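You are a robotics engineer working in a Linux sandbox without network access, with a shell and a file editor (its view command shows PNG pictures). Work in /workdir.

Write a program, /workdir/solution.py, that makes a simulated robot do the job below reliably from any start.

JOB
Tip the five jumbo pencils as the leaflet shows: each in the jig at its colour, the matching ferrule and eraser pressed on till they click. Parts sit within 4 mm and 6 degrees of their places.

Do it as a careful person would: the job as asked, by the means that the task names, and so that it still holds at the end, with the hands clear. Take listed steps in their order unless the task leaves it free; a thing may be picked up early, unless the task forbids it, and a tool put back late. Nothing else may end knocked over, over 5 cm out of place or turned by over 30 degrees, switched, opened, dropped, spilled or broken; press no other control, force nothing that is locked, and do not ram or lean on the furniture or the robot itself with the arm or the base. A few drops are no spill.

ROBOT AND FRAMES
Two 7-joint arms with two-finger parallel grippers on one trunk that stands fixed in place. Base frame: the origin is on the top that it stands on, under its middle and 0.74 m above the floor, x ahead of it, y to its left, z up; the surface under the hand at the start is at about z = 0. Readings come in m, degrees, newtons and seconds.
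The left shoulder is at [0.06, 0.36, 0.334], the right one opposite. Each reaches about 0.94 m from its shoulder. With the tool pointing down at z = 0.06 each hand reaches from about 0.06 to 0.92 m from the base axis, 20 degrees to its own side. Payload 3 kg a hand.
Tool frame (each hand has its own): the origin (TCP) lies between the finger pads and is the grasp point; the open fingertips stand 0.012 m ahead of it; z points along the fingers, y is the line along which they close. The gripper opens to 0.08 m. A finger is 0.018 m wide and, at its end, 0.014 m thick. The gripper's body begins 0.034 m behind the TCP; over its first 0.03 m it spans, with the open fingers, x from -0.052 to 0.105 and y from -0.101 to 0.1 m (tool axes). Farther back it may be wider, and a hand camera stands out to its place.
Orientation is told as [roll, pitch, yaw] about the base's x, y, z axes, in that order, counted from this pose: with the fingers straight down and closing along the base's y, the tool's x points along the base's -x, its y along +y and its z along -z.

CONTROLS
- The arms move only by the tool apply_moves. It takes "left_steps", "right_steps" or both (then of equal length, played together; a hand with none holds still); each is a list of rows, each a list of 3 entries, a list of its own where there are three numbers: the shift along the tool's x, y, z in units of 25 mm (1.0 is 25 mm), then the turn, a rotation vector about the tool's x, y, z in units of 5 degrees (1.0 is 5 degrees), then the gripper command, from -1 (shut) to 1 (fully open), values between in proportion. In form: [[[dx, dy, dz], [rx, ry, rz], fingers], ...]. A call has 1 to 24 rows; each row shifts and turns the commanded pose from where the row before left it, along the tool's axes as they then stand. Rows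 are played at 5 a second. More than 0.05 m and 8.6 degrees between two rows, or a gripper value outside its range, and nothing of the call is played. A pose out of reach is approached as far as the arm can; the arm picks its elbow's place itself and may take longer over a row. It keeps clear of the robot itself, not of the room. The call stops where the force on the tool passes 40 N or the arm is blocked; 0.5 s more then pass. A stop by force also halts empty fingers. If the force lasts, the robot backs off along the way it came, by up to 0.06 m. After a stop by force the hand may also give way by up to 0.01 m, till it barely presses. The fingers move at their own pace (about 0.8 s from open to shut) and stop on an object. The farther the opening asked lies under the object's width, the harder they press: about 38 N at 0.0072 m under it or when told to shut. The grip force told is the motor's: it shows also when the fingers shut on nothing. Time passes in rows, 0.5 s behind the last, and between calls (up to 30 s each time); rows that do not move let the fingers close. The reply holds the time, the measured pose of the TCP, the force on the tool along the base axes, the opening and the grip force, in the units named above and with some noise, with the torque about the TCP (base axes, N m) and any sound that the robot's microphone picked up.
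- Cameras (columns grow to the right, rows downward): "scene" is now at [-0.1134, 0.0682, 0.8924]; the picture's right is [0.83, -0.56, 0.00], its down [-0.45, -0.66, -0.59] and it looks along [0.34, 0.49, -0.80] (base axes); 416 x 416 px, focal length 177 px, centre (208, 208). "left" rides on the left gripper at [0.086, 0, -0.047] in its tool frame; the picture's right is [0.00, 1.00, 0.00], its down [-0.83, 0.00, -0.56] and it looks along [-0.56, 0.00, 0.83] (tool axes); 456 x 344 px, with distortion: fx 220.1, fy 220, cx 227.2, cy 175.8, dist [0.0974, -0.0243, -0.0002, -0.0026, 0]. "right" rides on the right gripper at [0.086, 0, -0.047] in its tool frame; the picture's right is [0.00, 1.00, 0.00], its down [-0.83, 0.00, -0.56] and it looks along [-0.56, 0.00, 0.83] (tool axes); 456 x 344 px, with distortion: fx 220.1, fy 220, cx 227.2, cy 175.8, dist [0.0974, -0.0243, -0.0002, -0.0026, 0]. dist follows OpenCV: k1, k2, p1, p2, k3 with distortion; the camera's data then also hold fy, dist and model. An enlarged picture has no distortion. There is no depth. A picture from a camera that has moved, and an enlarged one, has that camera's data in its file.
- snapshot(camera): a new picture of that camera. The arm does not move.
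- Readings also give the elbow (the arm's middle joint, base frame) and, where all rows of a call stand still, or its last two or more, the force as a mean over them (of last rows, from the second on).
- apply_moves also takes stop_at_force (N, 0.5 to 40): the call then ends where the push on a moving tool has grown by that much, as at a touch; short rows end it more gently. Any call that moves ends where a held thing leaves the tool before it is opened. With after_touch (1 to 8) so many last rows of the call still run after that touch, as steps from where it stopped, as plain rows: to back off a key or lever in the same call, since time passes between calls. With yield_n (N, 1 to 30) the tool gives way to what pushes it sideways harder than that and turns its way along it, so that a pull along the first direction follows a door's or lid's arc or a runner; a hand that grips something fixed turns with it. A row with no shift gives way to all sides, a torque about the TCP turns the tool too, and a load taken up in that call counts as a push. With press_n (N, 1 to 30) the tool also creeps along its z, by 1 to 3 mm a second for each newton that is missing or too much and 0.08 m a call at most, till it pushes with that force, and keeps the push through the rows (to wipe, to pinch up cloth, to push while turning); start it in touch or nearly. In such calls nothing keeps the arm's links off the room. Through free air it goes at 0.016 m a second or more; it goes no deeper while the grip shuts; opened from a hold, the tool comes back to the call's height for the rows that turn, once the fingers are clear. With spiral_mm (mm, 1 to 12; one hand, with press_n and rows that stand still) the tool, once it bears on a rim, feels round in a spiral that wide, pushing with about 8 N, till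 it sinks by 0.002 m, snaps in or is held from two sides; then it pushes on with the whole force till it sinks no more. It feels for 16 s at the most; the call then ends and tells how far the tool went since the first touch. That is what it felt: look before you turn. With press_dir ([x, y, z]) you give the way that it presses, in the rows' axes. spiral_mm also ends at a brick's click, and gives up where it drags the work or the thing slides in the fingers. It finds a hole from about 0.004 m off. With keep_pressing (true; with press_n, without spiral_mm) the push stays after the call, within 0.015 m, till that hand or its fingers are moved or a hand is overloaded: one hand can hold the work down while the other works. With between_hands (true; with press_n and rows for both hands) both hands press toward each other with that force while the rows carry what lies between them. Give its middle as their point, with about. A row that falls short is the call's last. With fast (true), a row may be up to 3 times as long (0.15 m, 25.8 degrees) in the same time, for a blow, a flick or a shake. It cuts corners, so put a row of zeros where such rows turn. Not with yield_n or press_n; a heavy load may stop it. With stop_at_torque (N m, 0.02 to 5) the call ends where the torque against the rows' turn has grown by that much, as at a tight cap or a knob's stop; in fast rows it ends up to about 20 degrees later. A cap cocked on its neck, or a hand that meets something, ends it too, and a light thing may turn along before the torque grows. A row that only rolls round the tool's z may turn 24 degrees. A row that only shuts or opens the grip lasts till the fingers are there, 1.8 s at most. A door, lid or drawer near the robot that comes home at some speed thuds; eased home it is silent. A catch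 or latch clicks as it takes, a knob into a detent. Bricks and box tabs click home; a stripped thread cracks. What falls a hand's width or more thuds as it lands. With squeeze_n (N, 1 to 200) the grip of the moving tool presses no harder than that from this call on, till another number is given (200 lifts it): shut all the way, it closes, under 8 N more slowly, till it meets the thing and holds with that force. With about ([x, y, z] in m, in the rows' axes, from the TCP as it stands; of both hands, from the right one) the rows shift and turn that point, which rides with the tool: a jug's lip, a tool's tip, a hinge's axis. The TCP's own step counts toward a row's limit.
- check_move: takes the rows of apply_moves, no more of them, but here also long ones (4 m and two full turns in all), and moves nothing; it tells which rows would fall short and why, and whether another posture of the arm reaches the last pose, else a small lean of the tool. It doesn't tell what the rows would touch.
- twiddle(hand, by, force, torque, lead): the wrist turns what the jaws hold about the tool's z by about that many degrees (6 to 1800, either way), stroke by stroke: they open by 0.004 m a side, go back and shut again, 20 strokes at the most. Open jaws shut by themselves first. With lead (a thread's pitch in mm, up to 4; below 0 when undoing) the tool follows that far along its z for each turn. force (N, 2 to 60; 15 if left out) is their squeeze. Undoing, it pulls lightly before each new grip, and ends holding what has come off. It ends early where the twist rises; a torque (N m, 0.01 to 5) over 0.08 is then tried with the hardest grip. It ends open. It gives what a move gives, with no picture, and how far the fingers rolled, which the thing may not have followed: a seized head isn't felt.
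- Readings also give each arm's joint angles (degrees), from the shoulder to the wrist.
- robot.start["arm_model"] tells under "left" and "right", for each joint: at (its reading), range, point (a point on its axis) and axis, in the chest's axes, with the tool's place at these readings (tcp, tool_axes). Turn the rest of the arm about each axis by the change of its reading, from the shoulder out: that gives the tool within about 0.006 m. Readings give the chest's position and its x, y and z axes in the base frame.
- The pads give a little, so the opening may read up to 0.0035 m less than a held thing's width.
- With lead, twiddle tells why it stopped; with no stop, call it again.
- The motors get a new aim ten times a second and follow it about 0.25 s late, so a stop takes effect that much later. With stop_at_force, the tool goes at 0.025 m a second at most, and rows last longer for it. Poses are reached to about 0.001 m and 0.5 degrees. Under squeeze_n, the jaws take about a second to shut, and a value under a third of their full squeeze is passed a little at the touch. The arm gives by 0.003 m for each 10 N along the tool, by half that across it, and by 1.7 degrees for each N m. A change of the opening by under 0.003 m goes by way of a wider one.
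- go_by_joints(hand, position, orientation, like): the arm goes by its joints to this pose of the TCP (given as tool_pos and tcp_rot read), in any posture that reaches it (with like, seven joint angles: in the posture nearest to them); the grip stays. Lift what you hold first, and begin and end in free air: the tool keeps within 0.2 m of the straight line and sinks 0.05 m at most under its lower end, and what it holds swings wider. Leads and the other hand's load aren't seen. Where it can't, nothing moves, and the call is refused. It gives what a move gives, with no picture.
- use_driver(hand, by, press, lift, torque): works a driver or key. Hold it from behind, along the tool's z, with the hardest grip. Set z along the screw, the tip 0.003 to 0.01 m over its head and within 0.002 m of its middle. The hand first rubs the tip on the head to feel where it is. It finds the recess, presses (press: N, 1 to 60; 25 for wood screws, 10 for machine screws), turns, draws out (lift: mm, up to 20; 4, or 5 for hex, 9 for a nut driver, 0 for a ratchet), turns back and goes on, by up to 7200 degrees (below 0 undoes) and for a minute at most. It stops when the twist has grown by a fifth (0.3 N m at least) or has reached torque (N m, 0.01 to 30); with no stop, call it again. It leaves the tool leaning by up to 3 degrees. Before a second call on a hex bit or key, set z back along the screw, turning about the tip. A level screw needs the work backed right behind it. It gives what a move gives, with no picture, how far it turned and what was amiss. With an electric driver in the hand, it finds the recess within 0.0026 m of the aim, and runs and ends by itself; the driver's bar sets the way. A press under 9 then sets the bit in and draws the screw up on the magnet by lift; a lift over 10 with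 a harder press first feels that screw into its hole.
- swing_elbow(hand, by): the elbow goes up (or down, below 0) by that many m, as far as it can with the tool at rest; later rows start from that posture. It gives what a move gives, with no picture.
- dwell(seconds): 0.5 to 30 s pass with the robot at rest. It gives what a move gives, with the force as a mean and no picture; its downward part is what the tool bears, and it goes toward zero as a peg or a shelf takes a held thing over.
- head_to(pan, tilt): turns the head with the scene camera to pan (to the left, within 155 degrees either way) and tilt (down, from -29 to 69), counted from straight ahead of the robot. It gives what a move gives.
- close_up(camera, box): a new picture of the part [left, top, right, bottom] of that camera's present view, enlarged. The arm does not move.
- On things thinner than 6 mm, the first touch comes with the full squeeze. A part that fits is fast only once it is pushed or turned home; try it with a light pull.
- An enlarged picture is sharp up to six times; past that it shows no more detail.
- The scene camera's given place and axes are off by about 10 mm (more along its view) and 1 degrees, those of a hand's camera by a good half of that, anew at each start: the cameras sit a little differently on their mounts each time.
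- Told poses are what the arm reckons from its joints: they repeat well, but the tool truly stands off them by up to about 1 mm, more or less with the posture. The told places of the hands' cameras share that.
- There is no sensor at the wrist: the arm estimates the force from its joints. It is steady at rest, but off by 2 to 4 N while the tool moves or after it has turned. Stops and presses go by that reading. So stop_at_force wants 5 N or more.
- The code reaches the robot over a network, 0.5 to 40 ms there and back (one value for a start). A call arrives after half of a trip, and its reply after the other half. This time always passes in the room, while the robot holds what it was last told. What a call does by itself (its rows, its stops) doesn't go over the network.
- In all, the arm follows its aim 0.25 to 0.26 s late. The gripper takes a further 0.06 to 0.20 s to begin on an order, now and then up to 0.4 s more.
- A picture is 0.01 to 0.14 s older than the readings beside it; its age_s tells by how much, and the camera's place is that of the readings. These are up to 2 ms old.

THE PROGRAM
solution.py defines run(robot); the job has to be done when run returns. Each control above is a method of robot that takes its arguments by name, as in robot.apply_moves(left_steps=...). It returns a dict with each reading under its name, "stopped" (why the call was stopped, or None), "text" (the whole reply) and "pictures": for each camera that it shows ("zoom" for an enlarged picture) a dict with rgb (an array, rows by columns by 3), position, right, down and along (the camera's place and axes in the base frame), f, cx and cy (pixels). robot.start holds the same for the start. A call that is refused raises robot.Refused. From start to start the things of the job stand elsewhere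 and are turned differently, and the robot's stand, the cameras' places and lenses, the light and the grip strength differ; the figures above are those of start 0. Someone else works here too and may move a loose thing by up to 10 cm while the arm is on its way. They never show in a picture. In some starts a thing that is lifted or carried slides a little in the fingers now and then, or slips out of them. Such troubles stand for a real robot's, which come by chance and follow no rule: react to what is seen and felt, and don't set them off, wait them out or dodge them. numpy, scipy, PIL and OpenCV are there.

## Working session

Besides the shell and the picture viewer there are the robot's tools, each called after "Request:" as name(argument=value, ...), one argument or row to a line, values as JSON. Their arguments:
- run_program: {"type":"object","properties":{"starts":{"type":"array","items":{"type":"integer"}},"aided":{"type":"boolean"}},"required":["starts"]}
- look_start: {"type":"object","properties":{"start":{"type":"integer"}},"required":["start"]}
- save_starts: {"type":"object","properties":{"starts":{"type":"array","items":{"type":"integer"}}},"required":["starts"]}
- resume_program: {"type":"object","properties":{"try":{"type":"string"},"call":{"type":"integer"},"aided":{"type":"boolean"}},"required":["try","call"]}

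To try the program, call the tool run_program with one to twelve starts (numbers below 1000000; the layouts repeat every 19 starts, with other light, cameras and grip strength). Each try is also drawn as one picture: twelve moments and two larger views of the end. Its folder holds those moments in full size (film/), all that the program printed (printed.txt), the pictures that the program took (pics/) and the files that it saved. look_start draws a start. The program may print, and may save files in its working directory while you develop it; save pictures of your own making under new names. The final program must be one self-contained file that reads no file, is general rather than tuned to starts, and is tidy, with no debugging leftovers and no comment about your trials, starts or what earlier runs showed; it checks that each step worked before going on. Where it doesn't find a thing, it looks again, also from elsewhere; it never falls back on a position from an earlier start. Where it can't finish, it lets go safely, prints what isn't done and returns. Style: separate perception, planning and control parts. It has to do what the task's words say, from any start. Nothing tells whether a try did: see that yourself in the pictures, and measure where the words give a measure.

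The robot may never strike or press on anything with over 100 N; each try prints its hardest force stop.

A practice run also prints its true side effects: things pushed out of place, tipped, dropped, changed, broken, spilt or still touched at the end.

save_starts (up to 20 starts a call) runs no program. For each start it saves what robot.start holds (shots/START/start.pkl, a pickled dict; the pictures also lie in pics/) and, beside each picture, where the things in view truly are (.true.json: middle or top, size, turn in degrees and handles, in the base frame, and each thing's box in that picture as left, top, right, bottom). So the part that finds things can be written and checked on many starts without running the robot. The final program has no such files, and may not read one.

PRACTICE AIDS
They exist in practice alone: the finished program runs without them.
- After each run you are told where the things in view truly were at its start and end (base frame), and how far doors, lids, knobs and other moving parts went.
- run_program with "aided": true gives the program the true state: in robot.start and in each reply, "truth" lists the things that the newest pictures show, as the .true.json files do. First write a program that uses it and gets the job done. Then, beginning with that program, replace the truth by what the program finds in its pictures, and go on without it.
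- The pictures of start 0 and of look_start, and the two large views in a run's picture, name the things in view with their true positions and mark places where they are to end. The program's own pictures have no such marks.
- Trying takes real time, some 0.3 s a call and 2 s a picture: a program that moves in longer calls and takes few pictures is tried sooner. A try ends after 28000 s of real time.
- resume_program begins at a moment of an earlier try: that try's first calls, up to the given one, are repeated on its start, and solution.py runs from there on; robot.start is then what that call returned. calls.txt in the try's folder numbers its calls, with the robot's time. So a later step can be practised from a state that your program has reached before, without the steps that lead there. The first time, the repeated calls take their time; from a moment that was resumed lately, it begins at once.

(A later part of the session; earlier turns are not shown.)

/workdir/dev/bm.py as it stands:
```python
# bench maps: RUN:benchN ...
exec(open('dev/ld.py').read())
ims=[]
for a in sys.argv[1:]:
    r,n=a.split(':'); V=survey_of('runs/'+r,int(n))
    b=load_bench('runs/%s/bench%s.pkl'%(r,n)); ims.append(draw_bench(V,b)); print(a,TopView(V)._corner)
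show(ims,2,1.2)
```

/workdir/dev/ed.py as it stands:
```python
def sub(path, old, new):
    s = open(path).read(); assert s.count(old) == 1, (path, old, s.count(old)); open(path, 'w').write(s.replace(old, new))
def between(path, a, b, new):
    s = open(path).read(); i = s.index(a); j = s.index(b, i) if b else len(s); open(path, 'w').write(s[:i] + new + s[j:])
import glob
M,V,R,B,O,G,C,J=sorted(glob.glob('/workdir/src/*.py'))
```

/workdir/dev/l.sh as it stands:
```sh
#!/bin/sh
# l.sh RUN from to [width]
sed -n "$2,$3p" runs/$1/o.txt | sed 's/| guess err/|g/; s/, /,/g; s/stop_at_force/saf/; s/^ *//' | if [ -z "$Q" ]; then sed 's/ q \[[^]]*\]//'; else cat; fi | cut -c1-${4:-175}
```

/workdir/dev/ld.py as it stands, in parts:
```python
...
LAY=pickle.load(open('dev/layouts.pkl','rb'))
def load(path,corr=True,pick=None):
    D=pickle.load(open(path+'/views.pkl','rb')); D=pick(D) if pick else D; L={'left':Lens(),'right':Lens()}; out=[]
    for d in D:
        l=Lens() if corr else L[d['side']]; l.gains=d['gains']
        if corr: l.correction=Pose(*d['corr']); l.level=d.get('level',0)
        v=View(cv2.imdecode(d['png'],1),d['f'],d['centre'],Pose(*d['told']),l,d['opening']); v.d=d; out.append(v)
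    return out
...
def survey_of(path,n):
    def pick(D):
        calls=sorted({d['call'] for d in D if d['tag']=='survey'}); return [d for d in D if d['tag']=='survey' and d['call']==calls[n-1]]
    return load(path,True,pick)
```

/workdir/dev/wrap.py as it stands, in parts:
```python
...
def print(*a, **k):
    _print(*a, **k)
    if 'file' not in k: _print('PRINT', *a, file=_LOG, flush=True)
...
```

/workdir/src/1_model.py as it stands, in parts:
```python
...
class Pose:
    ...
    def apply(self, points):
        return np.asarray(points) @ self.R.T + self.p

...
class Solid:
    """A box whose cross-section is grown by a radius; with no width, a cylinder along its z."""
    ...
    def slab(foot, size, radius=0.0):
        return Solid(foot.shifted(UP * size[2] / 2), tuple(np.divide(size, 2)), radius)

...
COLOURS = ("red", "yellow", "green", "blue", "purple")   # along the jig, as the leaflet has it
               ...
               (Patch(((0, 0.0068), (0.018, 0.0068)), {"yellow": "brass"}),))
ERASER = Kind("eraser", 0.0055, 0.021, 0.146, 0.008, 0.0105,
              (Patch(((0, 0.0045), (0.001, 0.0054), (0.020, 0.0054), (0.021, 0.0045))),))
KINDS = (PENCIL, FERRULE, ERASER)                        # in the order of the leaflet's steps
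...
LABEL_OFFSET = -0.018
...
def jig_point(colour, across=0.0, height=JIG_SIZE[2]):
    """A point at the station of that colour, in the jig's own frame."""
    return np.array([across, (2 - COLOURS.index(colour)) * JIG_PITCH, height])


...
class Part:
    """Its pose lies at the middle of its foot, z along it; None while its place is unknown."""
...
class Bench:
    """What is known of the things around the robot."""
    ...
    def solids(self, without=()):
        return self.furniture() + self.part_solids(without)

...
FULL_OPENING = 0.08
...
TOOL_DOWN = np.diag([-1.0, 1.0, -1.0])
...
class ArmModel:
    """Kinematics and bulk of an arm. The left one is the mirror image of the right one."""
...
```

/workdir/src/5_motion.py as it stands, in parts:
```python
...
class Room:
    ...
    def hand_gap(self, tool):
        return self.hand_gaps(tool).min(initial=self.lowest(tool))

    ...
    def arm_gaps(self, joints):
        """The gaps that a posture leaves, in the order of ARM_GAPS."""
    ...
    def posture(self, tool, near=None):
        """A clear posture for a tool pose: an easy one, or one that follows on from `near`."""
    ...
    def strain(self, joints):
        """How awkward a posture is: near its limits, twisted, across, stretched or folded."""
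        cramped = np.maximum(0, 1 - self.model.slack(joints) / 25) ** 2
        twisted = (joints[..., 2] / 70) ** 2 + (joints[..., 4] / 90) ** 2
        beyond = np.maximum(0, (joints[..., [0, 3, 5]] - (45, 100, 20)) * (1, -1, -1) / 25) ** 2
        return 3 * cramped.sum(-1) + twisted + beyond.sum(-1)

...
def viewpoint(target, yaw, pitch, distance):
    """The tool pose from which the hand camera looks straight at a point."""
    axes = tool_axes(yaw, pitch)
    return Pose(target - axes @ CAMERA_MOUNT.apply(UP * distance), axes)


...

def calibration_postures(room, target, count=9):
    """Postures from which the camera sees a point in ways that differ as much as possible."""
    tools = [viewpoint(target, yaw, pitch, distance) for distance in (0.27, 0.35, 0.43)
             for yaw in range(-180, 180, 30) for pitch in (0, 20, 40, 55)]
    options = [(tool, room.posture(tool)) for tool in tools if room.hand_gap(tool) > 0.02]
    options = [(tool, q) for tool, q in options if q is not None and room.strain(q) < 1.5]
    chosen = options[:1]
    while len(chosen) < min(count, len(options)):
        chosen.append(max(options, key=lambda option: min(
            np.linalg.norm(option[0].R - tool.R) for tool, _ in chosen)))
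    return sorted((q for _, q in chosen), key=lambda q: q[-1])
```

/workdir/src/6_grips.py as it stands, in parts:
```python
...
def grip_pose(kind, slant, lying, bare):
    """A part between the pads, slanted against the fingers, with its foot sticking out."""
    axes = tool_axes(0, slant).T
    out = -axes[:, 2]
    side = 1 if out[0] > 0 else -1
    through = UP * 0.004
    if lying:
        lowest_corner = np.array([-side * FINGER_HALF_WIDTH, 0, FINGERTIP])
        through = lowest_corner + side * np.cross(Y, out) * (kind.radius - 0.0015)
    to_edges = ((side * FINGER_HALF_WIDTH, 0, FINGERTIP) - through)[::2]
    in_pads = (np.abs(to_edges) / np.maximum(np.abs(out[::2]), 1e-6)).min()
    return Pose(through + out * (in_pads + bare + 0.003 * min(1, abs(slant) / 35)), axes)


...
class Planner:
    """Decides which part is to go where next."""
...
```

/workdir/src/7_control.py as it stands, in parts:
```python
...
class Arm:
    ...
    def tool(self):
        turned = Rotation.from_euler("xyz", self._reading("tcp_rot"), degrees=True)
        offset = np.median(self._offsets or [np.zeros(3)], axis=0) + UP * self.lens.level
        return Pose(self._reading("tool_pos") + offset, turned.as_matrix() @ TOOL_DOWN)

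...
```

```bash
cd /workdir && ls runs | tail -8; cat dev/ld.py; cat dev/t8.py; grep -h "edge off" runs/022*/o.txt | python3 -c "
import sys,re,numpy as np
A=np.array([[float(x) for x in re.findall(r'-?\d+\.\d+',l)] for l in sys.stdin])
print(len(A),A[:,:3].mean(0),A[:,:3].std(0),np.abs(A[:,:3]).max(0)); print(np.percentile(np.hypot(A[:,0],A[:,1]),[50,90,99]))"
```

```text
021_start46
021_start51
022_start57
022_start58
022_start59
022_start60
022_start62
022_start70
import glob,pickle,sys,time
for _f in sorted(glob.glob('src/*.py')): exec(compile(open(_f).read(),_f,'exec'))
LAY=pickle.load(open('dev/layouts.pkl','rb'))
def load(path,corr=True,pick=None):
    D=pickle.load(open(path+'/views.pkl','rb')); D=pick(D) if pick else D; L={'left':Lens(),'right':Lens()}; out=[]
    for d in D:
        l=Lens() if corr else L[d['side']]; l.gains=d['gains']
        if corr: l.correction=Pose(*d['corr']); l.level=d.get('level',0)
        v=View(cv2.imdecode(d['png'],1),d['f'],d['centre'],Pose(*d['told']),l,d['opening']); v.d=d; out.append(v)
    return out
def show(ims,cols,scale=1.0,gamma=1.0):
    h=max(i.shape[0] for i in ims); w=max(i.shape[1] for i in ims); rows=-(-len(ims)//cols); o=np.zeros((rows*h,cols*w,3),np.uint8)
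    for k,i in enumerate(ims):
        if i.ndim==2: i=np.dstack([i]*3)
        o[k//cols*h:k//cols*h+i.shape[0],k%cols*w:k%cols*w+i.shape[1]]=i
    o=(255*(o/255.)**gamma).astype(np.uint8)
    cv2.imwrite('pics/m.png',cv2.resize(o,None,fx=scale,fy=scale,interpolation=cv2.INTER_AREA)[...,::-1])
PAL=dict(red=(255,0,0),wood=(160,110,60),yellow=(255,255,0),green=(0,255,0),blue=(0,90,255),purple=(220,0,255))
def paint(v):
    o=v.rgb//3
    for c,m in v.masks.items(): o[m]=PAL[c]
    return o
def loadcal(path):
    V=load(path,False); rough=find_jig([v for v in V if v.d['tag']=='survey'])
    for side in('right','left'):
        vs=[v for v in V if v.d['side']==side and v.d['tag'] in('survey','cal')]; j=calibrate(vs[0].lens,vs,[v for v in V if v.d['side']==side and v.d['tag'] in('survey','first','fingers')],rough)
    return V,j
def load14(s):
    V=load('runs/014_start%d'%s,False); p,R,L=pickle.load(open('dev/cal14.pkl','rb'))[s]
    for v in V: c=L[v.d['side']]; v.lens.correction=Pose(c[0],c[1]); v.lens.level=c[2]
    return [v for v in V if v.d['tag']=='survey'],Bench([Part(k,c) for k in(PENCIL,FERRULE,ERASER) for c in COLOURS],Pose(p,R))
TN={'pencil':'jumbo pencil','ferrule':'ferrule','eraser':'eraser plug'}
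def draw_bench(V,b):
    top=TopView(V); w=[top._layer(v,v.unhidden,0.01) for v in V]
    im=(sum(top._layer(v,v.rgb,0.01)*x[...,None] for v,x in zip(V,w))/np.maximum(sum(w),1)[...,None]).astype(np.uint8)
    for S,col in((b.leaflets,(255,0,0)),(b.trays+b.jig_solids(),(0,255,0)),(b.clutter,(0,255,255)),([p.solid() for p in b.parts if p.pose is not None],(255,255,255))):
        for s in S:
            cs=contours(top.cover([s],0)); cv2.polylines(im,cs,True,col)
            if S is b.clutter: cv2.putText(im,'%d'%(s.top*1000),tuple(cs[0][0].tolist()),0,0.35,col)
    return im[30:380]
def score(b,T):
    out=[]
    for p in b.parts:
        if p.pose is None: out.append(str(p)+' MISSING'); continue
        t=min([t for t in T if t['name']==TN[p.kind.name]],key=lambda t:np.linalg.norm(t['centre']-p.middle))
        out.append('%s%s %.1f/%d%s'%(p.colour[0],p.kind.name[0],np.linalg.norm(t['centre']-p.middle)*1000,getattr(p,'match',0)*100,('' if p.upright else 'L')+('!' if p.upright==(t['tilt']>45) else '')))
    return ' '.join(out)
def draw_fit(v,kind,colour,pose,span=(-1,1),size=300,pad=0.012):
    P=pose.apply(np.outer(np.clip(span,0,kind.length),UP)); px=v.project(P); c=px.mean(0); h=np.abs(px-c).max()+pad*v.f/v.depth(P).min(); k=size/2/h
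    M=np.array([[k,0,size/2-k*c[0]],[0,k,size/2-k*c[1]]]); im=cv2.warpAffine(np.clip(v.rgb*v.lens.gains,0,255).astype(np.uint8),M,(size,size))
    for _e in find_edges([v],kind,colour,pose,span,0.003):
        pts,n,off=_e.points,_e.normals,_e.offsets
        W=pose.apply(pts); a=v.project(W); e=a+n*(off*v.f/v.depth(W))[:,None]
        for p,q in zip(a,e):
            cv2.circle(im,tuple((M@np.r_[p,1]).round().astype(int).tolist()),0,(255,255,255))
            if np.isfinite(q[0]): cv2.circle(im,tuple((M@np.r_[q,1]).round().astype(int).tolist()),1,(0,255,255))
    return im

def load_bench(path):
    d=pickle.load(open(path,'rb')); sol=lambda S:[Solid(Pose(p,R),h,r) for p,R,h,r in S]
    b=Bench([Part(k,c) for k in KINDS for c in COLOURS],Pose(*d['jig']),sol(d['leaflets']),sol(d['trays']),sol(d['clutter']))
    b.trays=[replace(t,radius=0.0005) for t in b.trays]
    for p,(ps,f) in zip(b.parts,d['parts']): p.pose=ps and Pose(*ps); p.fitted=f
    return b
KN={k.name:k for k in KINDS}

def terr(v,kind,pose):
    T=[t for t in v.d['truth'] or [] if t['name']==TN[kind.name]]
    if not T: return np.full(3,np.nan),None
    m=pose.apply(UP*kind.length/2); t=min(T,key=lambda t:np.linalg.norm(t['centre']-m)); side=v.tool.R[:,1]
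    return ((m-t['centre'])@np.column_stack([np.cross(UP,side),side,UP])*1000).round(1),t

def survey_of(path,n):
    def pick(D):
        calls=sorted({d['call'] for d in D if d['tag']=='survey'}); return [d for d in D if d['tag']=='survey' and d['call']==calls[n-1]]
    return load(path,True,pick)
exec(open('dev/ld.py').read())
import os
st=pickle.load(open(glob.glob('shots/*/start.pkl')[0],'rb'))
M={s:ArmModel(st['arm_model'][s],st['chest position']) for s in('left','right')}
def yp(t):
    e=Rotation.from_matrix(t.R@TOOL_DOWN).as_euler('xyz',degrees=True); return '%d/%d'%(round(e[2]),round(e[1]))
def pl(m): return best_descent(P.room(m.side,b.solids([m.part]),opening_for(m.grip)),m.places,m.grip).tool@m.grip
for s in sys.argv[1:]:
    if s.isdigit():
        f='dev/bench%s.pkl'%s
        if not os.path.exists(f):
            V,b=load14(int(s)); t=time.time(); read_bench(V,b); print(s,round(time.time()-t),score(b,LAY[int(s)%19]))
            sol=lambda S:[(s.pose.p,s.pose.R,s.half,s.radius) for s in S]; pr=lambda p:p and (p.p,p.R)
            pickle.dump(dict(jig=pr(b.jig),parts=[(pr(p.pose),p.fitted) for p in b.parts],leaflets=sol(b.leaflets),trays=sol(b.trays),clutter=sol(b.clutter)),open(f,'wb'))
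    else: f=s
    b=load_bench(f); P=Planner(b,M); out=[]; t0=time.time()
    for p in b.loose_parts(): p.sense=-int(p.stacked)
    while b.loose_parts():
        L=b.loose_parts(); due=[p for p in L if p.kind is L[0].kind]
        try: m=P.next_move(due)
        except Mishap as e: out.append('FAIL '+str(e)); m=None; p=due[0]
        else:
            p=m.part; out.append('%s%s:%s %s %.1f%s'%(p.colour[0],p.kind.name[0],m.side[0].upper(),yp(m.descent.tool),m.cost,'' if not m.places else '->ASIDE%s%s'%(pl(m).p[:2].round(2),'askew'*bool(is_askew(m.grip)))))
        if m and m.places: p.pose=pl(m)
        elif m and not p.upright and not p.sense and p.kind is not PENCIL: p.pose=b.seat(p); p.sense=-1
        else: p.pose=b.seat(p); p.fitted=True
    print(s,'%ds'%(time.time()-t0),', '.join(out),flush=True)
146 [ 0.08493151 -0.01849315  0.0760274 ] [0.44741915 0.36131484 0.48530527] [1.2 1.1 1.4]
[0.5        0.89442719 1.17307894]
```

```bash
cd /workdir && ls dev; ls runs/022_start57; cat > dev/t18.py <<'EOF'
exec(open('dev/ld.py').read())
st=pickle.load(open(glob.glob('shots/*/start.pkl')[0],'rb'))
M={s:ArmModel(st['arm_model'][s],st['chest position']) for s in('left','right')}
for l in range(19):
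    j=[t for t in LAY[l] if 'jig' in t['name']][0]
    jig=Pose(np.r_[j['centre'][:2],0])
    b=Bench([Part(k,c) for k in KINDS for c in COLOURS],jig); P=Planner(b,M)
    unknown = [Solid.slab(Pose(X), (3, 3, 0.16)), Solid.slab(Pose(X * (jig.p[0] + 0.6)), (1, 3, 0.27))]
    out=[]
    for side in M:
        room=P.room(side,b.solids()+unknown,FULL_OPENING); t=time.time()
        Q=calibration_postures(room,jig.apply(jig_point('green',LABEL_OFFSET)))
        out.append('%s %d max %.1f %.0fs'%(side,len(Q),max([room.strain(q) for q in Q],default=0),time.time()-t))
    print(l,jig.p[:2].round(2),out,flush=True)
EOF
python dev/t18.py
```

```text
base.py
bench19.pkl
bench20.pkl
bench21.pkl
bench22.pkl
bench23.pkl
bench24.pkl
bench27.pkl
bench32.pkl
bench34.pkl
bm.py
cal14.pkl
col.py
drop.py
e1.py
e2.py
e3.py
e4.py
e5.py
e6.py
e7.py
e8.py
ed.py
ev.py
hand.py
jig1.py
l.sh
lay.py
layouts.pkl
ld.py
mis.sh
t1.py
t10.py
t11.py
t12.py
t13.py
t14.py
t15.py
t16.py
t17.py
t2.py
t3.py
t4.py
t5.py
t6.py
t7.py
t8.py
t9.py
v.py
wrap.py
calls.txt
film
film.png
o.txt
pics
printed.txt
solution.py
views.pklTraceback (most recent call last):
  File "/workdir/dev/t18.py", line 5, in <module>
    j=[t for t in LAY[l] if 'jig' in t['name']][0]
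      ~~~~~~~~~~~~~~~~~~~~~~~~~~~~~~~~~~~~~~~~~^^^
IndexError: list index out of range
```

```bash
cd /workdir && python -c "
import pickle
L=pickle.load(open('dev/layouts.pkl','rb'))
print(sorted({t['name'] for l in (L.values() if isinstance(L,dict) else L) for t in l}))
for k in range(19): print(k,[(t['name'][:12],[round(x,2) for x in t['centre'][:2]]) for t in L[k] if any(w in t['name'] for w in('jig','block','board','fixture','tray'))])"
```

```text
['bell housing', 'crank', 'cutter board', 'eraser plug', 'ferrule', 'jumbo pencil', 'jumbo pencil block', 'leaflet', 'new cutter', 'rusty cutter', 'scrap tray', 'tip board']
0 [('tip board', [0.3, 0.24]), ('scrap tray', [0.27, -0.36]), ('cutter board', [0.27, 0.05]), ('jumbo pencil', [0.17, 0.69])]
1 [('tip board', [0.3, -0.2]), ('cutter board', [0.27, -0.4]), ('jumbo pencil', [0.34, 0.24])]
2 [('tip board', [0.26, -0.2]), ('jumbo pencil', [0.27, 0.22])]
3 [('jumbo pencil', [0.31, 0.28])]
4 [('tip board', [0.3, -0.3]), ('cutter board', [0.27, -0.5]), ('jumbo pencil', [0.2, 0.17])]
5 [('jumbo pencil', [0.28, 0.23]), ('tip board', [0.3, -0.29]), ('cutter board', [0.27, -0.45])]
6 [('jumbo pencil', [0.37, 0.3]), ('tip board', [0.3, -0.15])]
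7 [('tip board', [0.3, 0.14]), ('scrap tray', [0.27, -0.47]), ('jumbo pencil', [0.28, 0.61]), ('cutter board', [0.27, -0.05])]
8 [('tip board', [0.38, -0.37]), ('jumbo pencil', [0.31, 0.14]), ('cutter board', [0.27, -0.55])]
9 [('tip board', [0.3, -0.26]), ('jumbo pencil', [0.31, 0.2]), ('cutter board', [0.27, -0.45])]
10 [('jumbo pencil', [0.24, 0.19]), ('tip board', [0.26, -0.27])]
11 [('tip board', [0.3, -0.2]), ('jumbo pencil', [0.29, 0.22])]
12 [('jumbo pencil', [0.36, 0.32]), ('tip board', [0.3, -0.15])]
13 [('cutter board', [0.27, -0.4]), ('tip board', [0.3, -0.2])]
14 [('tip board', [0.32, -0.27])]
15 [('tip board', [0.26, -0.2]), ('jumbo pencil', [0.21, 0.21])]
16 [('tip board', [0.3, -0.26]), ('cutter board', [0.27, -0.45])]
17 [('tip board', [0.3, -0.26]), ('jumbo pencil', [0.34, 0.22])]
18 [('jumbo pencil', [0.36, 0.16]), ('tip board', [0.41, -0.3]), ('cutter board', [0.27, -0.5])]
```

```bash
cd /workdir && python - <<'EOF'
import glob,pickle,re,numpy as np
J={}
for f in sorted(glob.glob('runs/*/bench1.pkl'))+sorted(glob.glob('dev/bench*.pkl')):
    s=int(re.search(r'(?:start|dev/bench)(\d+)',f).group(1)); J.setdefault(s%19,[]).append((f,pickle.load(open(f,'rb'))['jig'][0][:2].round(3)))
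for k in sorted(J): print(k,J[k][-1],len(J[k]))
EOF
cat > dev/t18.py <<'EOF'
exec(open('dev/ld.py').read())
st=pickle.load(open(glob.glob('shots/*/start.pkl')[0],'rb'))
M={s:ArmModel(st['arm_model'][s],st['chest position']) for s in('left','right')}
for xy in eval(sys.argv[1]):
    jig=Pose(np.r_[xy,0])
    b=Bench([Part(k,c) for k in KINDS for c in COLOURS],jig); P=Planner(b,M)
    unknown = [Solid.slab(Pose(X), (3, 3, 0.16)), Solid.slab(Pose(X * (jig.p[0] + 0.6)), (1, 3, 0.27))]
    out=[]
    for side in M:
        room=P.room(side,b.solids()+unknown,FULL_OPENING); t=time.time()
        Q=calibration_postures(room,jig.apply(jig_point('green',LABEL_OFFSET)))
        out.append('%s %d max %.1f %.0fs'%(side,len(Q),max([room.strain(q) for q in Q],default=0),time.time()-t))
        if len(sys.argv)>2:
            for q in Q: print(side,q.round(),Rotation.from_matrix(M[side].tool(q).R@TOOL_DOWN).as_euler('xyz',degrees=True).round(),M[side].tool(q).p.round(2),room.arm_gaps(q).round(3))
    print(jig.p[:2].round(2),out,flush=True)
EOF
```

```text
0 ('dev/bench19.pkl', array([0.304, 0.471])) 3
1 ('dev/bench20.pkl', array([0.305, 0.019])) 4
2 ('dev/bench21.pkl', array([0.255, 0.019])) 4
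3 ('dev/bench22.pkl', array([0.304, 0.07 ])) 3
4 ('dev/bench23.pkl', array([ 0.305, -0.081])) 3
5 ('dev/bench24.pkl', array([ 0.305, -0.031])) 3
8 ('dev/bench27.pkl', array([ 0.306, -0.129])) 3
13 ('dev/bench32.pkl', array([0.306, 0.02 ])) 4
15 ('dev/bench34.pkl', array([0.256, 0.02 ])) 1
```

```bash
cd /workdir && python - <<'EOF'
exec(open('dev/ed.py').read())
between(O,'def calibration_postures',None,'''def calibration_postures(room, target, count=9):
    """Postures from which the camera sees a point in ways that differ as much as possible."""
    for distances, step, most in (((0.27, 0.35, 0.43), 30, 1.5), ((0.3, 0.37, 0.44, 0.5), 15, 3)):
        tools = [viewpoint(target, yaw, pitch, distance) for distance in distances
                 for yaw in range(-180, 180, step) for pitch in (0, 20, 40, 55)]
        options = [(tool, room.posture(tool)) for tool in tools if room.hand_gap(tool) > 0.02]
        options = [(tool, q) for tool, q in options if q is not None and room.strain(q) < most]
        if len(options) > count:
            break
    chosen = options[:1]
    while len(chosen) < min(count, len(options)):
        chosen.append(max(options, key=lambda option: min(
            np.linalg.norm(option[0].R - tool.R) for tool, _ in chosen)))
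    return sorted((q for _, q in chosen), key=lambda q: q[-1])
''')
sub(M,'0.146, 0.008, 0.0105','0.146, 0.008, 0.0118')
EOF
python dev/t18.py "[(0.304,0.471)]" 1;python dev/t18.py "[(0.304,0.37),(0.3,0.55),(0.25,0.47),(0.3,-0.13)]"
```

```text
left [  11.  -30.  -25.  144.  -13.   64. -185.] [   0.    0. -180.] [0.44 0.47 0.34] [0.16  0.074 0.24  0.452]
left [ -37.  -28.   -2.  145.   -1.   63. -158.] [  -0.    0. -120.] [0.36 0.61 0.34] [0.164 0.068 0.253 0.37 ]
left [ -59.  -50.    0.  159.    0.   71. -119.] [  0.   0. -60.] [0.21 0.61 0.34] [0.315 0.052 0.176 0.262]
left [ 46. -37.   1. 157. -35. 103. -38.] [ -0.  55. -90.] [0.29 0.31 0.34] [0.141 0.033 0.151 0.324]
left [-15. -34.  -7. 166. -11.  68. -14.] [ 0. 20. -0.] [0.28 0.47 0.22] [0.061 0.08  0.134 0.382]
left [-101.   -3.   36.  123.   23.  110.   22.] [ 0. 55. 90.] [0.29 0.63 0.34] [0.138 0.047 0.303 0.462]
left [-38. -47.   6. 161.  13.  84.  22.] [ 0. 20. 60.] [0.28 0.45 0.3 ] [0.141 0.063 0.157 0.292]
left [-131.  -47.   22.  160.   42.  116.   28.] [ -0.  55. 150.] [0.14 0.55 0.34] [0.158 0.031 0.118 0.35 ]
left [-41. -59.  38. 155.  32.  80.  94.] [ -0.   0. 120.] [0.36 0.34 0.34] [0.028 0.045 0.152 0.228]
right [  20.   62.   72.   84.  -51.   38. -194.] [  0.  40. -75.] [0.3  0.4  0.31] [0.081 0.083 0.438 0.053]
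right [  33.   33.   47.   91.  -20.   27. -188.] [ -0.  40. -90.] [0.29 0.39 0.38] [0.162 0.088 0.441 0.049]
right [  53.   26.   25.   93.  -21.   24. -167.] [   0.   40. -105.] [0.27 0.39 0.38] [0.154 0.085 0.446 0.043]
right [ 50.  37.  28.  66. -17.  81. -29.] [  0.   0. 105.] [0.33 0.32 0.35] [0.157 0.056 0.532 0.052]
right [ 51.  32.  29.  74. -15.  78. -11.] [-0.  0. 90.] [0.29 0.31 0.35] [0.154 0.081 0.512 0.04 ]
right [ 48.  18.  19. 106.  69.  29.  85.] [ -0.  55. -75.] [0.33 0.31 0.35] [0.116 0.07  0.378 0.094]
right [35. 47. 32. 65. 34. 65. 88.] [  0.  55. -45.] [0.4  0.35 0.35] [0.086 0.054 0.531 0.177]
right [ 41.  16.  36. 112.  74.   5.  91.] [  0.  55. -90.] [0.29 0.3  0.35] [0.148 0.077 0.33  0.039]
right [ 60.  40.   9.  73.  36.  48. 106.] [  0.  40. -60.] [0.32 0.41 0.31] [0.089 0.062 0.525 0.081]
[0.3  0.47] ['left 9 max 1.4 0s', 'right 9 max 2.4 1s']
[0.3  0.37] ['left 9 max 1.3 0s', 'right 9 max 2.9 1s']
[0.3  0.55] ['left 9 max 1.4 0s', 'right 7 max 2.5 0s']
[0.25 0.47] ['left 9 max 1.4 0s', 'right 9 max 2.6 1s']
[ 0.3  -0.13] ['left 9 max 1.4 0s', 'right 9 max 1.4 0s']
```

```bash
cd /workdir && python - <<'EOF'
exec(open('dev/ed.py').read())
sub(M,'0.146, 0.008, 0.0118','0.146, 0.008, 0.0115')
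sub(G,'0.003 * min(1, abs(slant) / 35)','0.0025 * min(1, abs(slant) / 35)')
EOF
ls runs/022_start{58,59,62,70}/*.pkl; grep -n "BENCH\|PRINT" runs/022_start62/o.txt | tail -8 | cut -c1-700; grep -n "BENCH\|PRINT" runs/022_start70/o.txt | tail -5 | cut -c1-700;  python dev/t9.py 022_start58:2:pp
```

```text
runs/022_start58/bench1.pkl
runs/022_start58/bench2.pkl
runs/022_start58/bench3.pkl
runs/022_start58/views.pkl
runs/022_start59/bench1.pkl
runs/022_start59/bench2.pkl
runs/022_start59/bench3.pkl
runs/022_start59/bench4.pkl
runs/022_start59/bench5.pkl
runs/022_start59/views.pkl
runs/022_start62/bench1.pkl
runs/022_start62/bench2.pkl
runs/022_start62/bench3.pkl
runs/022_start62/bench4.pkl
runs/022_start62/bench5.pkl
runs/022_start62/bench6.pkl
runs/022_start62/views.pkl
runs/022_start70/bench1.pkl
runs/022_start70/bench2.pkl
runs/022_start70/bench3.pkl
runs/022_start70/bench4.pkl
runs/022_start70/bench5.pkl
runs/022_start70/bench6.pkl
runs/022_start70/bench7.pkl
runs/022_start70/views.pkl
823:PRINT Trying again: the green pencil is not where it was
831:PRINT Trying again: the green pencil is not where it was
839:PRINT Trying again: the green pencil is not where it was
860:PRINT Trying again: the green ferrule did not go home
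881:PRINT Setback: there is no way to grip the purple ferrule
917:BENCH rp [0.305, 0.066, 0.075]; yp [0.305, 0.018, 0.075]; gp [0.305, -0.03, 0.075]; bp [0.305, -0.078, 0.075]; pp [0.305, -0.126, 0.075]; rf [0.306, 0.064, 0.144]; yf [0.305, 0.015, 0.144]; gf [0.304, -0.031, 0.146]; bf [0.305, -0.079, 0.144]; pf [0.472, 0.181, 0.007]L; re [0.473, 0.4, 0.006]L; ye [0.177, -0.139, 0.011]; ge [0.22, -0.115, 0.011]; be [0.46, -0.25, 0.01]; pe [0.142, -0.251, 0.01] seated 9
918:PRINT Setback: there is no way to grip the purple ferrule
937:PRINT CRASH ^^^^^^^^^^^^^^^^^^^^^^^^^
1107:BENCH rp [0.306, 0.115, 0.075]; yp [0.306, 0.067, 0.075]; gp [0.306, 0.019, 0.075]; bp [0.306, -0.029, 0.075]; pp [0.306, -0.077, 0.075]; rf [0.306, 0.115, 0.145]; yf [0.307, 0.061, 0.148]; gf [0.306, 0.019, 0.145]; bf [0.306, -0.029, 0.145]; pf [0.305, -0.078, 0.145]; re [0.305, 0.115, 0.156]; ye [0.344, 0.062, 0.006]L; ge [0.459, -0.28, 0.01]; be [0.142, -0.065, 0.01]; pe [0.194, -0.012, 0.01] seated 11
1226:PRINT Setback: there is no way to grip the yellow eraser
1255:BENCH rp [0.306, 0.115, 0.075]; yp [0.306, 0.067, 0.075]; gp [0.306, 0.019, 0.075]; bp [0.306, -0.029, 0.075]; pp [0.306, -0.077, 0.075]; rf [0.306, 0.115, 0.145]; yf [0.307, 0.061, 0.148]; gf [0.305, 0.019, 0.144]; bf [0.306, -0.029, 0.145]; pf [0.305, -0.078, 0.145]; re [0.305, 0.115, 0.156]; ye [0.344, 0.062, 0.006]L; ge [0.306, 0.019, 0.156]; be [0.306, -0.029, 0.156]; pe [0.306, -0.077, 0.156] seated 14
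1256:PRINT Setback: there is no way to grip the yellow eraser
1275:PRINT CRASH ^^^^^^^^^^^^^^^^^^^^^^^^^
[ 0.3662 -0.0748  0.0066] [-0.05 -1.   -0.  ] near: [('jig', 0.035, 0.036), ('jig', 0.047, 0.009), ('yellow ferrule', 0.045, 0.018)]
  jig -0.5 [-0.011 -0.039 -0.022] [  0.   0. -93.] 
  yellow ferrule -1.6 [-0.009  0.018 -0.004] [  0.  27. -93.] 
  jig -1.6 [ 0.011  0.039 -0.022] [  0. -12.  87.] 
  jig -1.6 [-0.011 -0.039 -0.022] [  0.  12. -93.] 
  yellow ferrule -3.3 [-0.009  0.018  0.001] [  0.   0. -93.] 
  yellow ferrule -3.6 [-0.009  0.018  0.012] [  0. -12. -93.] 
  yellow ferrule -3.8 [-0.009  0.018  0.001] [  0.  12. -93.] 
  yellow ferrule -3.8 [ 0.009 -0.018  0.001] [  0. -12.  87.] 
```

```bash
cd /workdir && python dev/t9.py 022_start62:5:pf 022_start70:6:ye 022_start59:2:bf; cat dev/ev.py; tail -30 runs/022_start70/printed.txt | cut -c1-300; rm -f pics/m.png; python dev/bm.py 022_start62:bench5 022_start70:bench6 022_start59:bench2 022_start58:bench2
```

```text
[0.4725 0.1809 0.007 ] [-0.41  0.91 -0.02] near: [('leaf', 0.009, 0.282)]
  leaf -1.0 [-0.009 -0.032  0.012] [ -0. -27.   4.] 
  leaf -1.5 [0.009 0.032 0.012] [   1.   42. -175.] 
  leaf -2.2 [-0.009 -0.032  0.012] [ -0. -27.  14.] 
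  leaf -2.7 [0.009 0.032 0.012] [   1.   42. -165.] 
  leaf -2.9 [-0.009  0.032  0.012] [ -0. -27.  -6.] 
  leaf -3.4 [ 0.009 -0.032  0.012] [  1.  42. 175.] 
  leaf -3.7 [-0.052 -0.016 -0.048] [ -0. -12.  14.] 
  leaf -5.5 [-0.052 -0.016 -0.048] [ -0. -12.   4.] 
[0.3439 0.0623 0.0055] [ 0.89  0.46 -0.01] near: [('jig', 0.012, 0.036), ('jig', 0.024, 0.009), ('red pencil', 0.057, 0.144), ('yellow pencil', 0.03, 0.144), ('green pencil', 0.049, 0.144)]
  yellow pencil -6.6 [ 0.04   0.005 -0.074] [-0.  0.  7.] 
  blue pencil -6.7 [ 0.019 -0.088 -0.066] [ -0. -12.  -3.] 
  red ferrule -6.8 [ 0.029  0.067 -0.128] [-0.  0. 17.] 
  red pencil -7.0 [ 0.029  0.067 -0.08 ] [-0.  0. 17.] 
  leaf -7.0 [-0.075 -0.08  -0.13 ] [-0. 12. 17.] 
  yellow pencil -7.1 [ 0.04   0.005 -0.09 ] [-0.  0.  7.] 
  yellow pencil -7.4 [ 0.05   0.005 -0.074] [-0. 12.  7.] 
  yellow pencil -7.5 [ 0.06   0.005 -0.09 ] [-0. 12.  7.] 
[ 0.0308 -0.2121  0.009 ] [0. 0. 1.] near: []
  floor 9.4 [-0.009  0.013  0.012] [  0.  48. 170.] 
  floor 9.4 [-0.009  0.013  0.012] [   0.   48. -160.] 
  floor 9.4 [-0.009  0.013  0.012] [   0.   48. -150.] 
  floor 9.4 [-0.009  0.013  0.012] [  0.  48. 150.] 
  floor 9.4 [-0.009  0.013  0.012] [  0.  48. 180.] 
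  floor 9.4 [-0.009  0.013  0.012] [   0.   48. -170.] 
  floor 9.4 [-0.009  0.013  0.012] [   0.   48. -140.] 
  floor 9.4 [-0.009  0.013  0.012] [   0.   48. -130.] 
import sys,re
for r in sys.argv[1:]:
    out=[]; n=0; last=None
    for i,l in enumerate(open('runs/%s/o.txt'%r),1):
        m=re.match(r'\s+#(\d+)',l)
        if m: n=m.group(1)
        t=None
        if l.startswith('PLAN'):
            w=l.split(); t='%s%s:%s%s%s'%(w[1][0],w[2][0],w[3][0].upper(),w[5],'' if w[7]=='None' else '>aside')
        elif l.startswith('PRINT'): t='{L%d %s}'%(i,re.sub('the |Setback: |arm |; nothing moved','',l[6:].strip())[:42])
        elif l.startswith('END'): t=l.strip()
        if t:
            k=re.sub(r'L\d+ ','',t)
            if 'no way to grip' in k and any(k[1:] in o for o in out[-3:]): continue
            out.append(t)
    print(r,' '.join(out[:70]),out[-1] if len(out)>70 else '')
DROP blue pencil [0.2  0.19 0.33]
Setback: the blue pencil slipped out
Setback: the blue pencil is not where it was
Setback: the blue pencil is not where it was
Trying again: the left arm strays from its way
Trying again: the blue pencil did not go home
Trying again: the blue pencil did not go home
Trying again: the blue pencil did not go home
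DROP yellow ferrule [ 0.39 -0.11  0.22]
Setback: the yellow ferrule slipped out
Setback: the yellow eraser is not where it was
Setback: there is no way to grip the yellow eraser
Setback: there is no way to grip the yellow eraser
CRASH ^^^^^^^^^^^^^^^^^^^^^^^^^
  File "solution.py", line 2062, in _la
    if _LAST['looks'] > 8 or max(self.setbacks.values(), default=0) > 3: raise RuntimeError('dev abort')
                                                                         ^^^^^^^^^^^^^^^^^^^^^^^^^^^^^^^
RuntimeError: dev abort
Traceback (most recent call last):
  File "/workdir/dev/bm.py", line 5, in <module>
    r,n=a.split(':'); V=survey_of('runs/'+r,int(n))
                                            ~~~^^^
ValueError: invalid literal for int() with base 10: 'bench5'
```

```bash
cd /workdir && rm -f pics/m.png; python dev/bm.py 022_start62:5 022_start70:6 022_start59:2 022_start58:2
```

```text
022_start62:5 [-0.08       -0.78197378]
022_start70:6 [-0.08       -0.73327641]
022_start59:2 [-0.08       -0.73181069]
022_start58:2 [-0.08       -0.76189161]
```

View /workdir/pics/m.png

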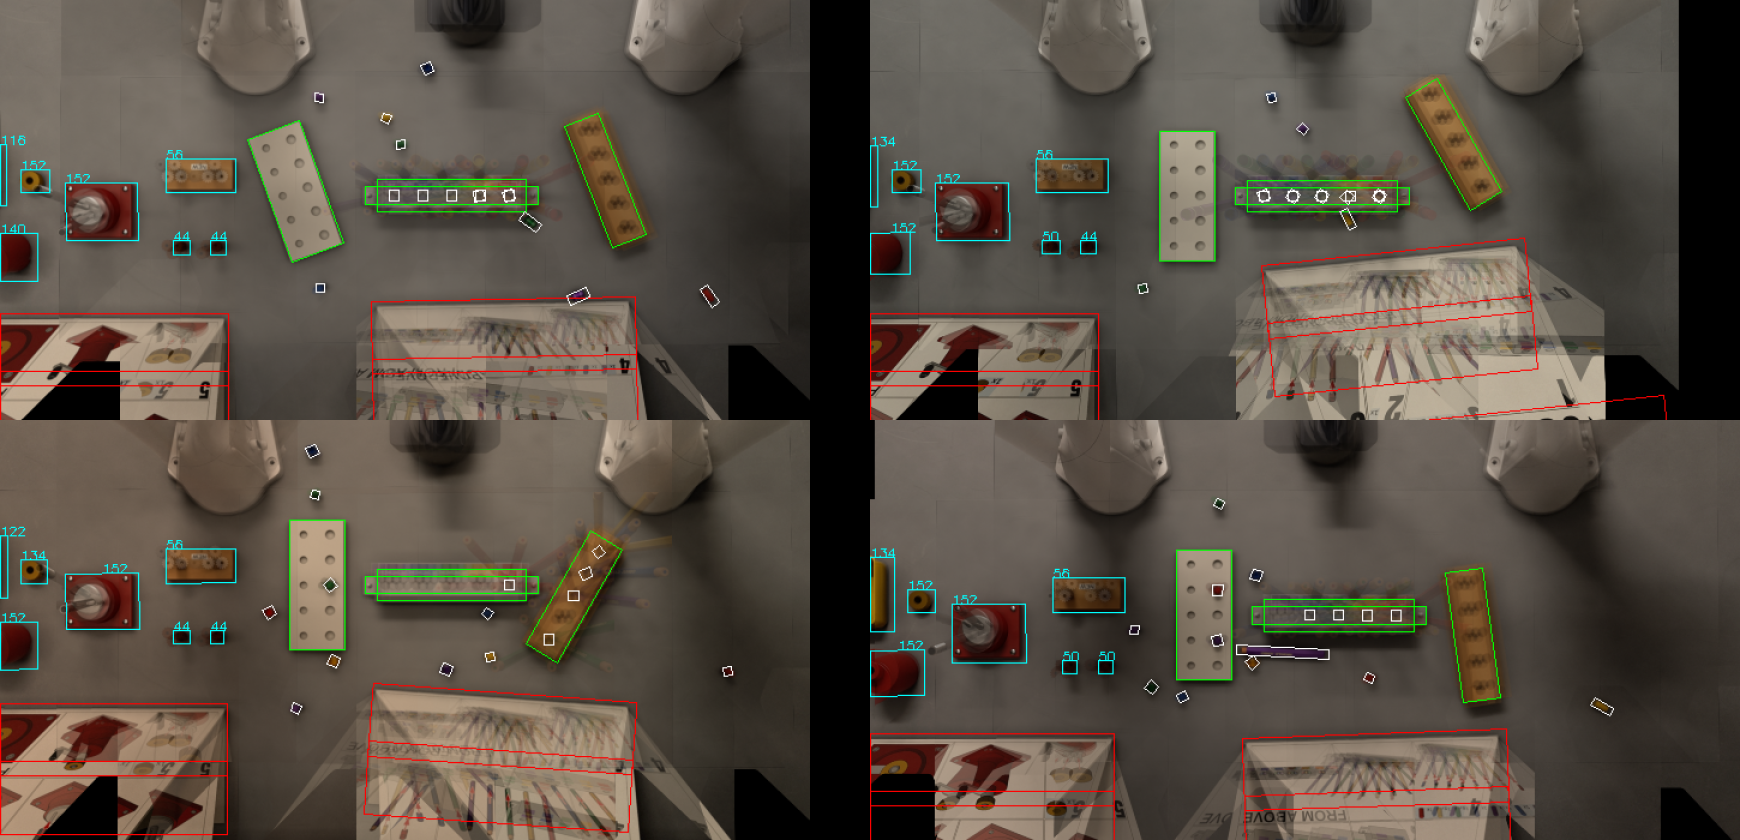

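```bash
cd /workdir && Q=1 dev/l.sh 022_start59 522 534 260;  Q=1 dev/l.sh 022_start59 570 579 260; Q=1 dev/l.sh 022_start59 616 624 260; python dev/ev.py 022_start70 022_start62; grep -h "BENCH" runs/022_start70/o.txt | grep -o "ye [^;]*;"
```

```text
> pick right blue ferrule cpu 156
#667 go l 727.8 [0.4702,0.2537,0.3406] [-0.2,-4.9,-31.6] q [-2,-25,15,144,10,57,-25] F [0.1,-2.6,1.1] 0.0266 {'dq': 0.8}  
#668 go l 729.8 [0.2992,0.5617,0.4573] [0.0,0.1,40.1] q [-40,-45,0,140,0,85,0] F [2.4,-3.3,0.0] 0.0266 {'dq': 0.1}  
#669 ap l 730.5 [0.299,0.5603,0.4572] [0.1,0.1,40.0] q [-40,-45,0,140,0,85,0] F [2.6,-3.0,0.1] 0.0266   
#670 go r 733.1 [0.2965,-0.4604,0.2384] [-37.4,31.8,-57.8] q [-46,-14,31,148,-5,90,30] F [-0.8,-6.6,0.4] 0.0266 {'dq': 0.2}  
#671 go r 734.6 [0.1872,-0.335,0.1599] [-72.6,41.3,-62.8] q [-50,16,59,156,-9,95,58] F [1.3,-7.2,-3.0] 0.0266 {'dq': 3.2}  
#672 go r 736.2 [0.1101,-0.2298,0.1512] [-50.1,56.1,-16.0] q [-44,45,80,160,-19,90,69] F [1.5,-5.0,-5.1] 0.0266 {'dq': 2.9}  
#673 go r 737.8 [0.0217,-0.147,0.2155] [-0.2,48.1,39.9] q [-36,76,98,163,-30,85,80] F [-0.9,-5.0,-1.7] 0.0266 {'dq': 2.8}  
#674 ap r 738.5 [0.0218,-0.1471,0.2155] [0.1,48.2,40.2] q [-36,76,98,163,-30,85,80] F [-1.0,-5.4,-3.8] 0.0266   
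check right hand would fall short: row 9 (row 9: the arm would meet the robot's body; short by 0.014 m and 0.0 degrees; no clear posture reaches the last pose from here; it does with the tool turned by [-8.0,-6.0,11.0] degrees about the base axes)
!! MISHAP in pick the right arm does not reach down
PRINT Setback: the right arm does not reach down
> look_again cpu 157
#797 go r 819.4 [0.2134,-0.4242,0.5598] [-20.7,30.5,1.0] q [-18,-52,13,128,-20,125,-28] F [-0.3,-4.9,-1.5] 0.0259 {'dq': 1.5}  
#798 go r 821.2 [0.368,-0.3341,0.3509] [-41.9,44.5,-10.2] q [-26,-11,44,130,-17,111,7] F [-0.1,-6.1,-2.3] 0.0259 {'dq': 2.5}  
#799 go r 823.0 [0.3111,-0.1509,0.2123] [-23.0,47.9,5.9] q [-36,25,76,131,-12,96,40] F [-0.7,-5.6,-3.5] 0.0259 {'dq': 2.8}  
#800 go r 824.8 [0.2363,-0.0124,0.3848] [20.1,45.9,17.5] q [-47,65,110,133,-9,82,75] F [-0.9,-3.9,-1.3] 0.0259 {'dq': 2.3}  
#801 go r 826.5 [0.0217,-0.147,0.2148] [-0.1,47.8,39.8] q [-36,76,98,164,-30,84,80] F [-1.4,-2.5,-3.2] 0.0259 {'dq': 2.9}  
#802 ap r 827.2 [0.0217,-0.1471,0.2148] [-0.1,47.8,39.7] q [-36,76,98,164,-30,84,80] F [0.1,-2.4,-1.9] 0.0259   
check right hand would fall short: row 9 (row 9: the arm would meet the robot's body; short by 0.014 m and 0.0 degrees; no clear posture reaches the last pose from here; it does with the tool turned by [-8.0,-6.0,11.0] degrees about the base axes)
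!! MISHAP in pick the right arm does not reach down
PRINT Setback: the right arm does not reach down
> look_again cpu 202
#926 go r 912.0 [0.2131,-0.4242,0.5614] [-20.8,29.9,0.7] q [-18,-52,13,128,-20,125,-27] F [0.5,-4.2,-1.6] 0.0259 {'dq': 1.4}  
#927 go r 913.9 [0.3682,-0.3343,0.3513] [-42.4,44.2,-10.9] q [-26,-11,44,130,-17,111,8] F [2.0,-5.1,-2.6] 0.0259 {'dq': 2.2}  
#928 go r 915.6 [0.3112,-0.1509,0.2116] [-23.6,47.5,5.4] q [-36,25,76,131,-12,96,40] F [0.9,-5.0,-3.2] 0.0259 {'dq': 2.8}  
#929 go r 917.5 [0.2357,-0.0125,0.3844] [20.2,45.8,17.6] q [-48,65,110,133,-9,81,75] F [-0.3,-4.0,0.4] 0.0259 {'dq': 2.4}  
#930 go r 919.2 [0.0211,-0.1471,0.2151] [0.2,47.9,40.2] q [-36,76,98,164,-30,84,80] F [-1.4,-4.6,-2.2] 0.0259 {'dq': 2.9}  
#931 ap r 919.9 [0.0222,-0.1474,0.215] [0.2,47.9,40.1] q [-36,76,98,164,-30,84,80] F [-1.3,-4.7,-2.7] 0.0259   
check right hand would fall short: row 9 (row 9: the arm would meet the robot's body; short by 0.014 m and 0.0 degrees; no clear posture reaches the last pose from here; it does with the tool turned by [-8.0,-6.0,11.0] degrees about the base axes)
!! MISHAP in pick the right arm does not reach down
PRINT Setback: the right arm does not reach down
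022_start70 gf:L4.1>aside ge:R5.7>aside rp:R2.4 yp:L4.7 gp:R0.8 bp:L4.8 {L299 DROP blue pencil [0.2  0.19 0.33]} {L304 blue pencil slipped out} pp:R1.3 bp:L6.5>aside {L379 blue pencil is not where it was} bp:L8.5>aside {L425 blue pencil is not where it was} bp:L9.2>aside bp:L8.2 {L548 Trying again: left strays from its way} {L564 Trying again: blue pencil did not go home} {L577 Trying again: blue pencil did not go home} {L590 Trying again: blue pencil did not go home} rf:R6.3 yf:L3.2 {L675 DROP yellow ferrule [ 0.39 -0.11  0.22]} {L680 yellow ferrule slipped out} gf:L3.7 gf:L9.8>aside gf:L3.7 bf:L2.2 pf:L2.9 yf:L6.2>aside yf:L4.2 re:R2.9 ye:L6.4 {L1078 yellow eraser is not where it was} ge:R2.0 be:L2.4 pe:L3.4 {L1226 there is no way to grip yellow eraser} {L1275 CRASH ^^^^^^^^^^^^^^^^^^^^^^^^^} END real 2505 cpu 324 sim 1670.8 
022_start62 gf:L2.7>aside pf:L5.6>aside {L161 left stopped: stopped (left hand): held th} re:L0.4>aside {L230 red eraser is not where it was} be:R1.2>aside rp:R1.0 yp:R3.3 {L358 Trying again: yellow pencil did not go hom} {L362 DROP yellow pencil [0.3  0.06 0.32]} {L367 yellow pencil slipped out} gp:R0.7 bp:R1.7 pp:R1.2 yp:L6.4>aside yp:L4.7 rf:L2.8 yf:L1.8 gf:L4.1 {L674 left stopped: stopped (left hand): held th} bf:L3.7 {L749 Trying again: blue ferrule did not go home} gf:R9.7 {L813 Trying again: green ferrule did not go hom} {L823 Trying again: green pencil is not where it} {L831 Trying again: green pencil is not where it} {L839 Trying again: green pencil is not where it} {L860 Trying again: green ferrule did not go hom} {L881 there is no way to grip purple ferrule} {L937 CRASH ^^^^^^^^^^^^^^^^^^^^^^^^^} END real 2009 cpu 286 sim 1288.5 
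ye [0.043, -0.201, 0.011];
ye [0.043, -0.201, 0.011];
ye [0.043, -0.201, 0.01];
ye [0.043, -0.2, 0.011];
ye [0.043, -0.2, 0.011];
ye [0.344, 0.062, 0.006]L;
ye [0.344, 0.062, 0.006]L;
```

```bash
cd /workdir && grep -n "yellow ferrule" runs/022_start70/o.txt | tail -12 | cut -c1-200; dev/l.sh 022_start70 1066 1080 220; python - <<'EOF'
exec(open('dev/ld.py').read())
for n in (5,6,7):
    V=survey_of('runs/022_start70',n)
    print(n,[(t['name'][:3],t['centre'],t.get('tilt')) for t in V[0].d['truth'] if t['name'] in('ferrule','eraser plug')])
EOF
```

```text
952:  fit v144 n1 yellow ferrule  match 0.99 moved [0.7, 0.3, 0.5] err [-0.3, -0.7, 0.2] tilt 90.4/90 | guess err [-1.1, -1.0, 0.0] tilt 90.1/90
953:  fit v144 n1 yellow ferrule  match 0.99 moved [0.7, 0.3, 0.5] err [-0.3, -0.7, 0.2] tilt 90.4/90 | guess err [-1.1, -1.0, 0.0] tilt 90.1/90
956:  fit v145 n1 yellow ferrule  match 0.97 moved [0.0, -0.1, -0.1] err [-0.4, -0.9, 0.3] tilt 91.5/90 | guess err [-0.3, -0.7, 0.2] tilt 90.4/90
957:  fit v145 n2 yellow ferrule  match 0.98 moved [0.2, -0.1, -0.2] err [-0.3, -0.8, 0.4] tilt 91.1/90 | guess err [-0.3, -0.7, 0.2] tilt 90.4/90
964:  fit v146 n1 yellow ferrule HELD match 0.99 moved [-0.1, -0.0, 0.2] err [-0.2, -0.2, 0.3] tilt 89.8/91 | guess err [-0.3, -0.1, 0.6] tilt 89.6/91
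978:  fit v149 n1 yellow ferrule HELD match 0.97 moved [-0.0, 0.0, -0.1] err [0.6, -0.9, -0.1] tilt 0.3/0 | guess err [0.5, -0.9, -0.1] tilt 0.4/0
985:  fit v150 n1 yellow ferrule  match 0.96 moved [0.4, 0.2, 0.1] err [0.8, -0.6, -0.3] tilt 0.0/0 | guess err [0.6, -0.8, 0.0] tilt 0.0/0
986:  fit v150 n1 yellow ferrule  match 0.96 moved [0.4, 0.2, 0.1] err [0.8, -0.6, -0.3] tilt 0.0/0 | guess err [0.6, -0.8, 0.0] tilt 0.0/0
1063:  fit v161 n1 yellow ferrule  match 0.32 moved [0.4, 3.5, -0.9] err [1.8, 3.0, 0.7] tilt 0.0/0 | guess err [1.0, -0.5, 0.0] tilt 0.0/0
1064:  fit v161 n1 yellow ferrule  match 0.32 moved [0.4, 3.5, -0.9] err [1.8, 3.0, 0.7] tilt 0.0/0 | guess err [1.0, -0.5, 0.0] tilt 0.0/0
1066:  fit v162 n1 yellow ferrule  match 0.66 moved [0.8, -3.3, -0.6] err [2.7, -0.3, 0.9] tilt 0.0/0 | guess err [1.7, 3.0, 0.7] tilt 0.0/0
1067:  fit v162 n2 yellow ferrule  match 0.48 moved [3.4, -1.8, -4.6] err [6.8, 1.3, 3.4] tilt 0.0/0 | guess err [1.7, 3.0, 0.7] tilt 0.0/0
fit v162 n1 yellow ferrule  match 0.66 moved [0.8,-3.3,-0.6] err [2.7,-0.3,0.9] tilt 0.0/0 |g [1.7,3.0,0.7] tilt 0.0/0
fit v162 n2 yellow ferrule  match 0.48 moved [3.4,-1.8,-4.6] err [6.8,1.3,3.4] tilt 0.0/0 |g [1.7,3.0,0.7] tilt 0.0/0
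fit v163 n1 yellow eraser HELD match 1.00 moved [0.0,0.1,0.0] err [0.6,-1.1,-0.1] tilt 0.1/0 |g [0.6,-1.1,-0.1] tilt 0.1/0
#1396 ap l 1438.2 [0.307,0.0602,0.2114] [0.2,-24.8,119.8] F [1.1,0.5,-0.5] 0.0094   
#1397 ap l 1440.7 [0.3075,0.0592,0.1874] [0.3,-24.7,119.9] F [-1.1,-0.1,2.2] 0.0094 {'saf': 9}  
edge off [0.1,-0.6,0.2] was [-0.4,0.4,24.2]
#1398 ap l 1443.3 [0.3082,0.0582,0.1775] [0.3,-24.7,119.9] F [1.1,-0.6,0.8] 0.0097 {'saf': 7} stopped in row 10 (left hand): the force on the tool changed by as much as was asked; the commanded pose now lies on the row's
#1399 ap l 1446.2 [0.308,0.0577,0.1768] [0.2,-24.6,119.9] F [1.0,-1.1,8.8] 0.0097 {'press_n': 9}  
#1400 ap l 1448.5 [0.3082,0.0575,0.1777] [0.3,-24.7,119.9] F [0.6,0.1,-1.1] 0.0256   ['heard: thud']
#1401 ap l 1450.5 [0.3072,0.0587,0.2025] [0.3,-24.7,119.9] F [-0.2,0.1,-2.1] 0.0256 {'saf': 20}  
fit v164 n1 yellow eraser  match 0.09 moved [-0.0,-1.2,-0.0] err [48.4,24.1,3.9] tilt 0.0/0 |g [48.4,25.3,3.9] tilt 0.0/0
!! MISHAP in mount the yellow eraser is not where it was
PRINT Setback: the yellow eraser is not where it was
> look_again cpu 265
> survey cpu 265
5 [('era', [0.462, -0.129, 0.011], 0), ('fer', [0.397, -0.101, 0.007], 90), ('era', [0.459, -0.28, 0.011], 0), ('fer', [0.364, -0.119, 0.009], 0)]
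6 [('era', [0.305, 0.116, 0.156], 0), ('era', [0.459, -0.28, 0.011], 0)]
7 [('era', [0.305, 0.116, 0.156], 0)]
```

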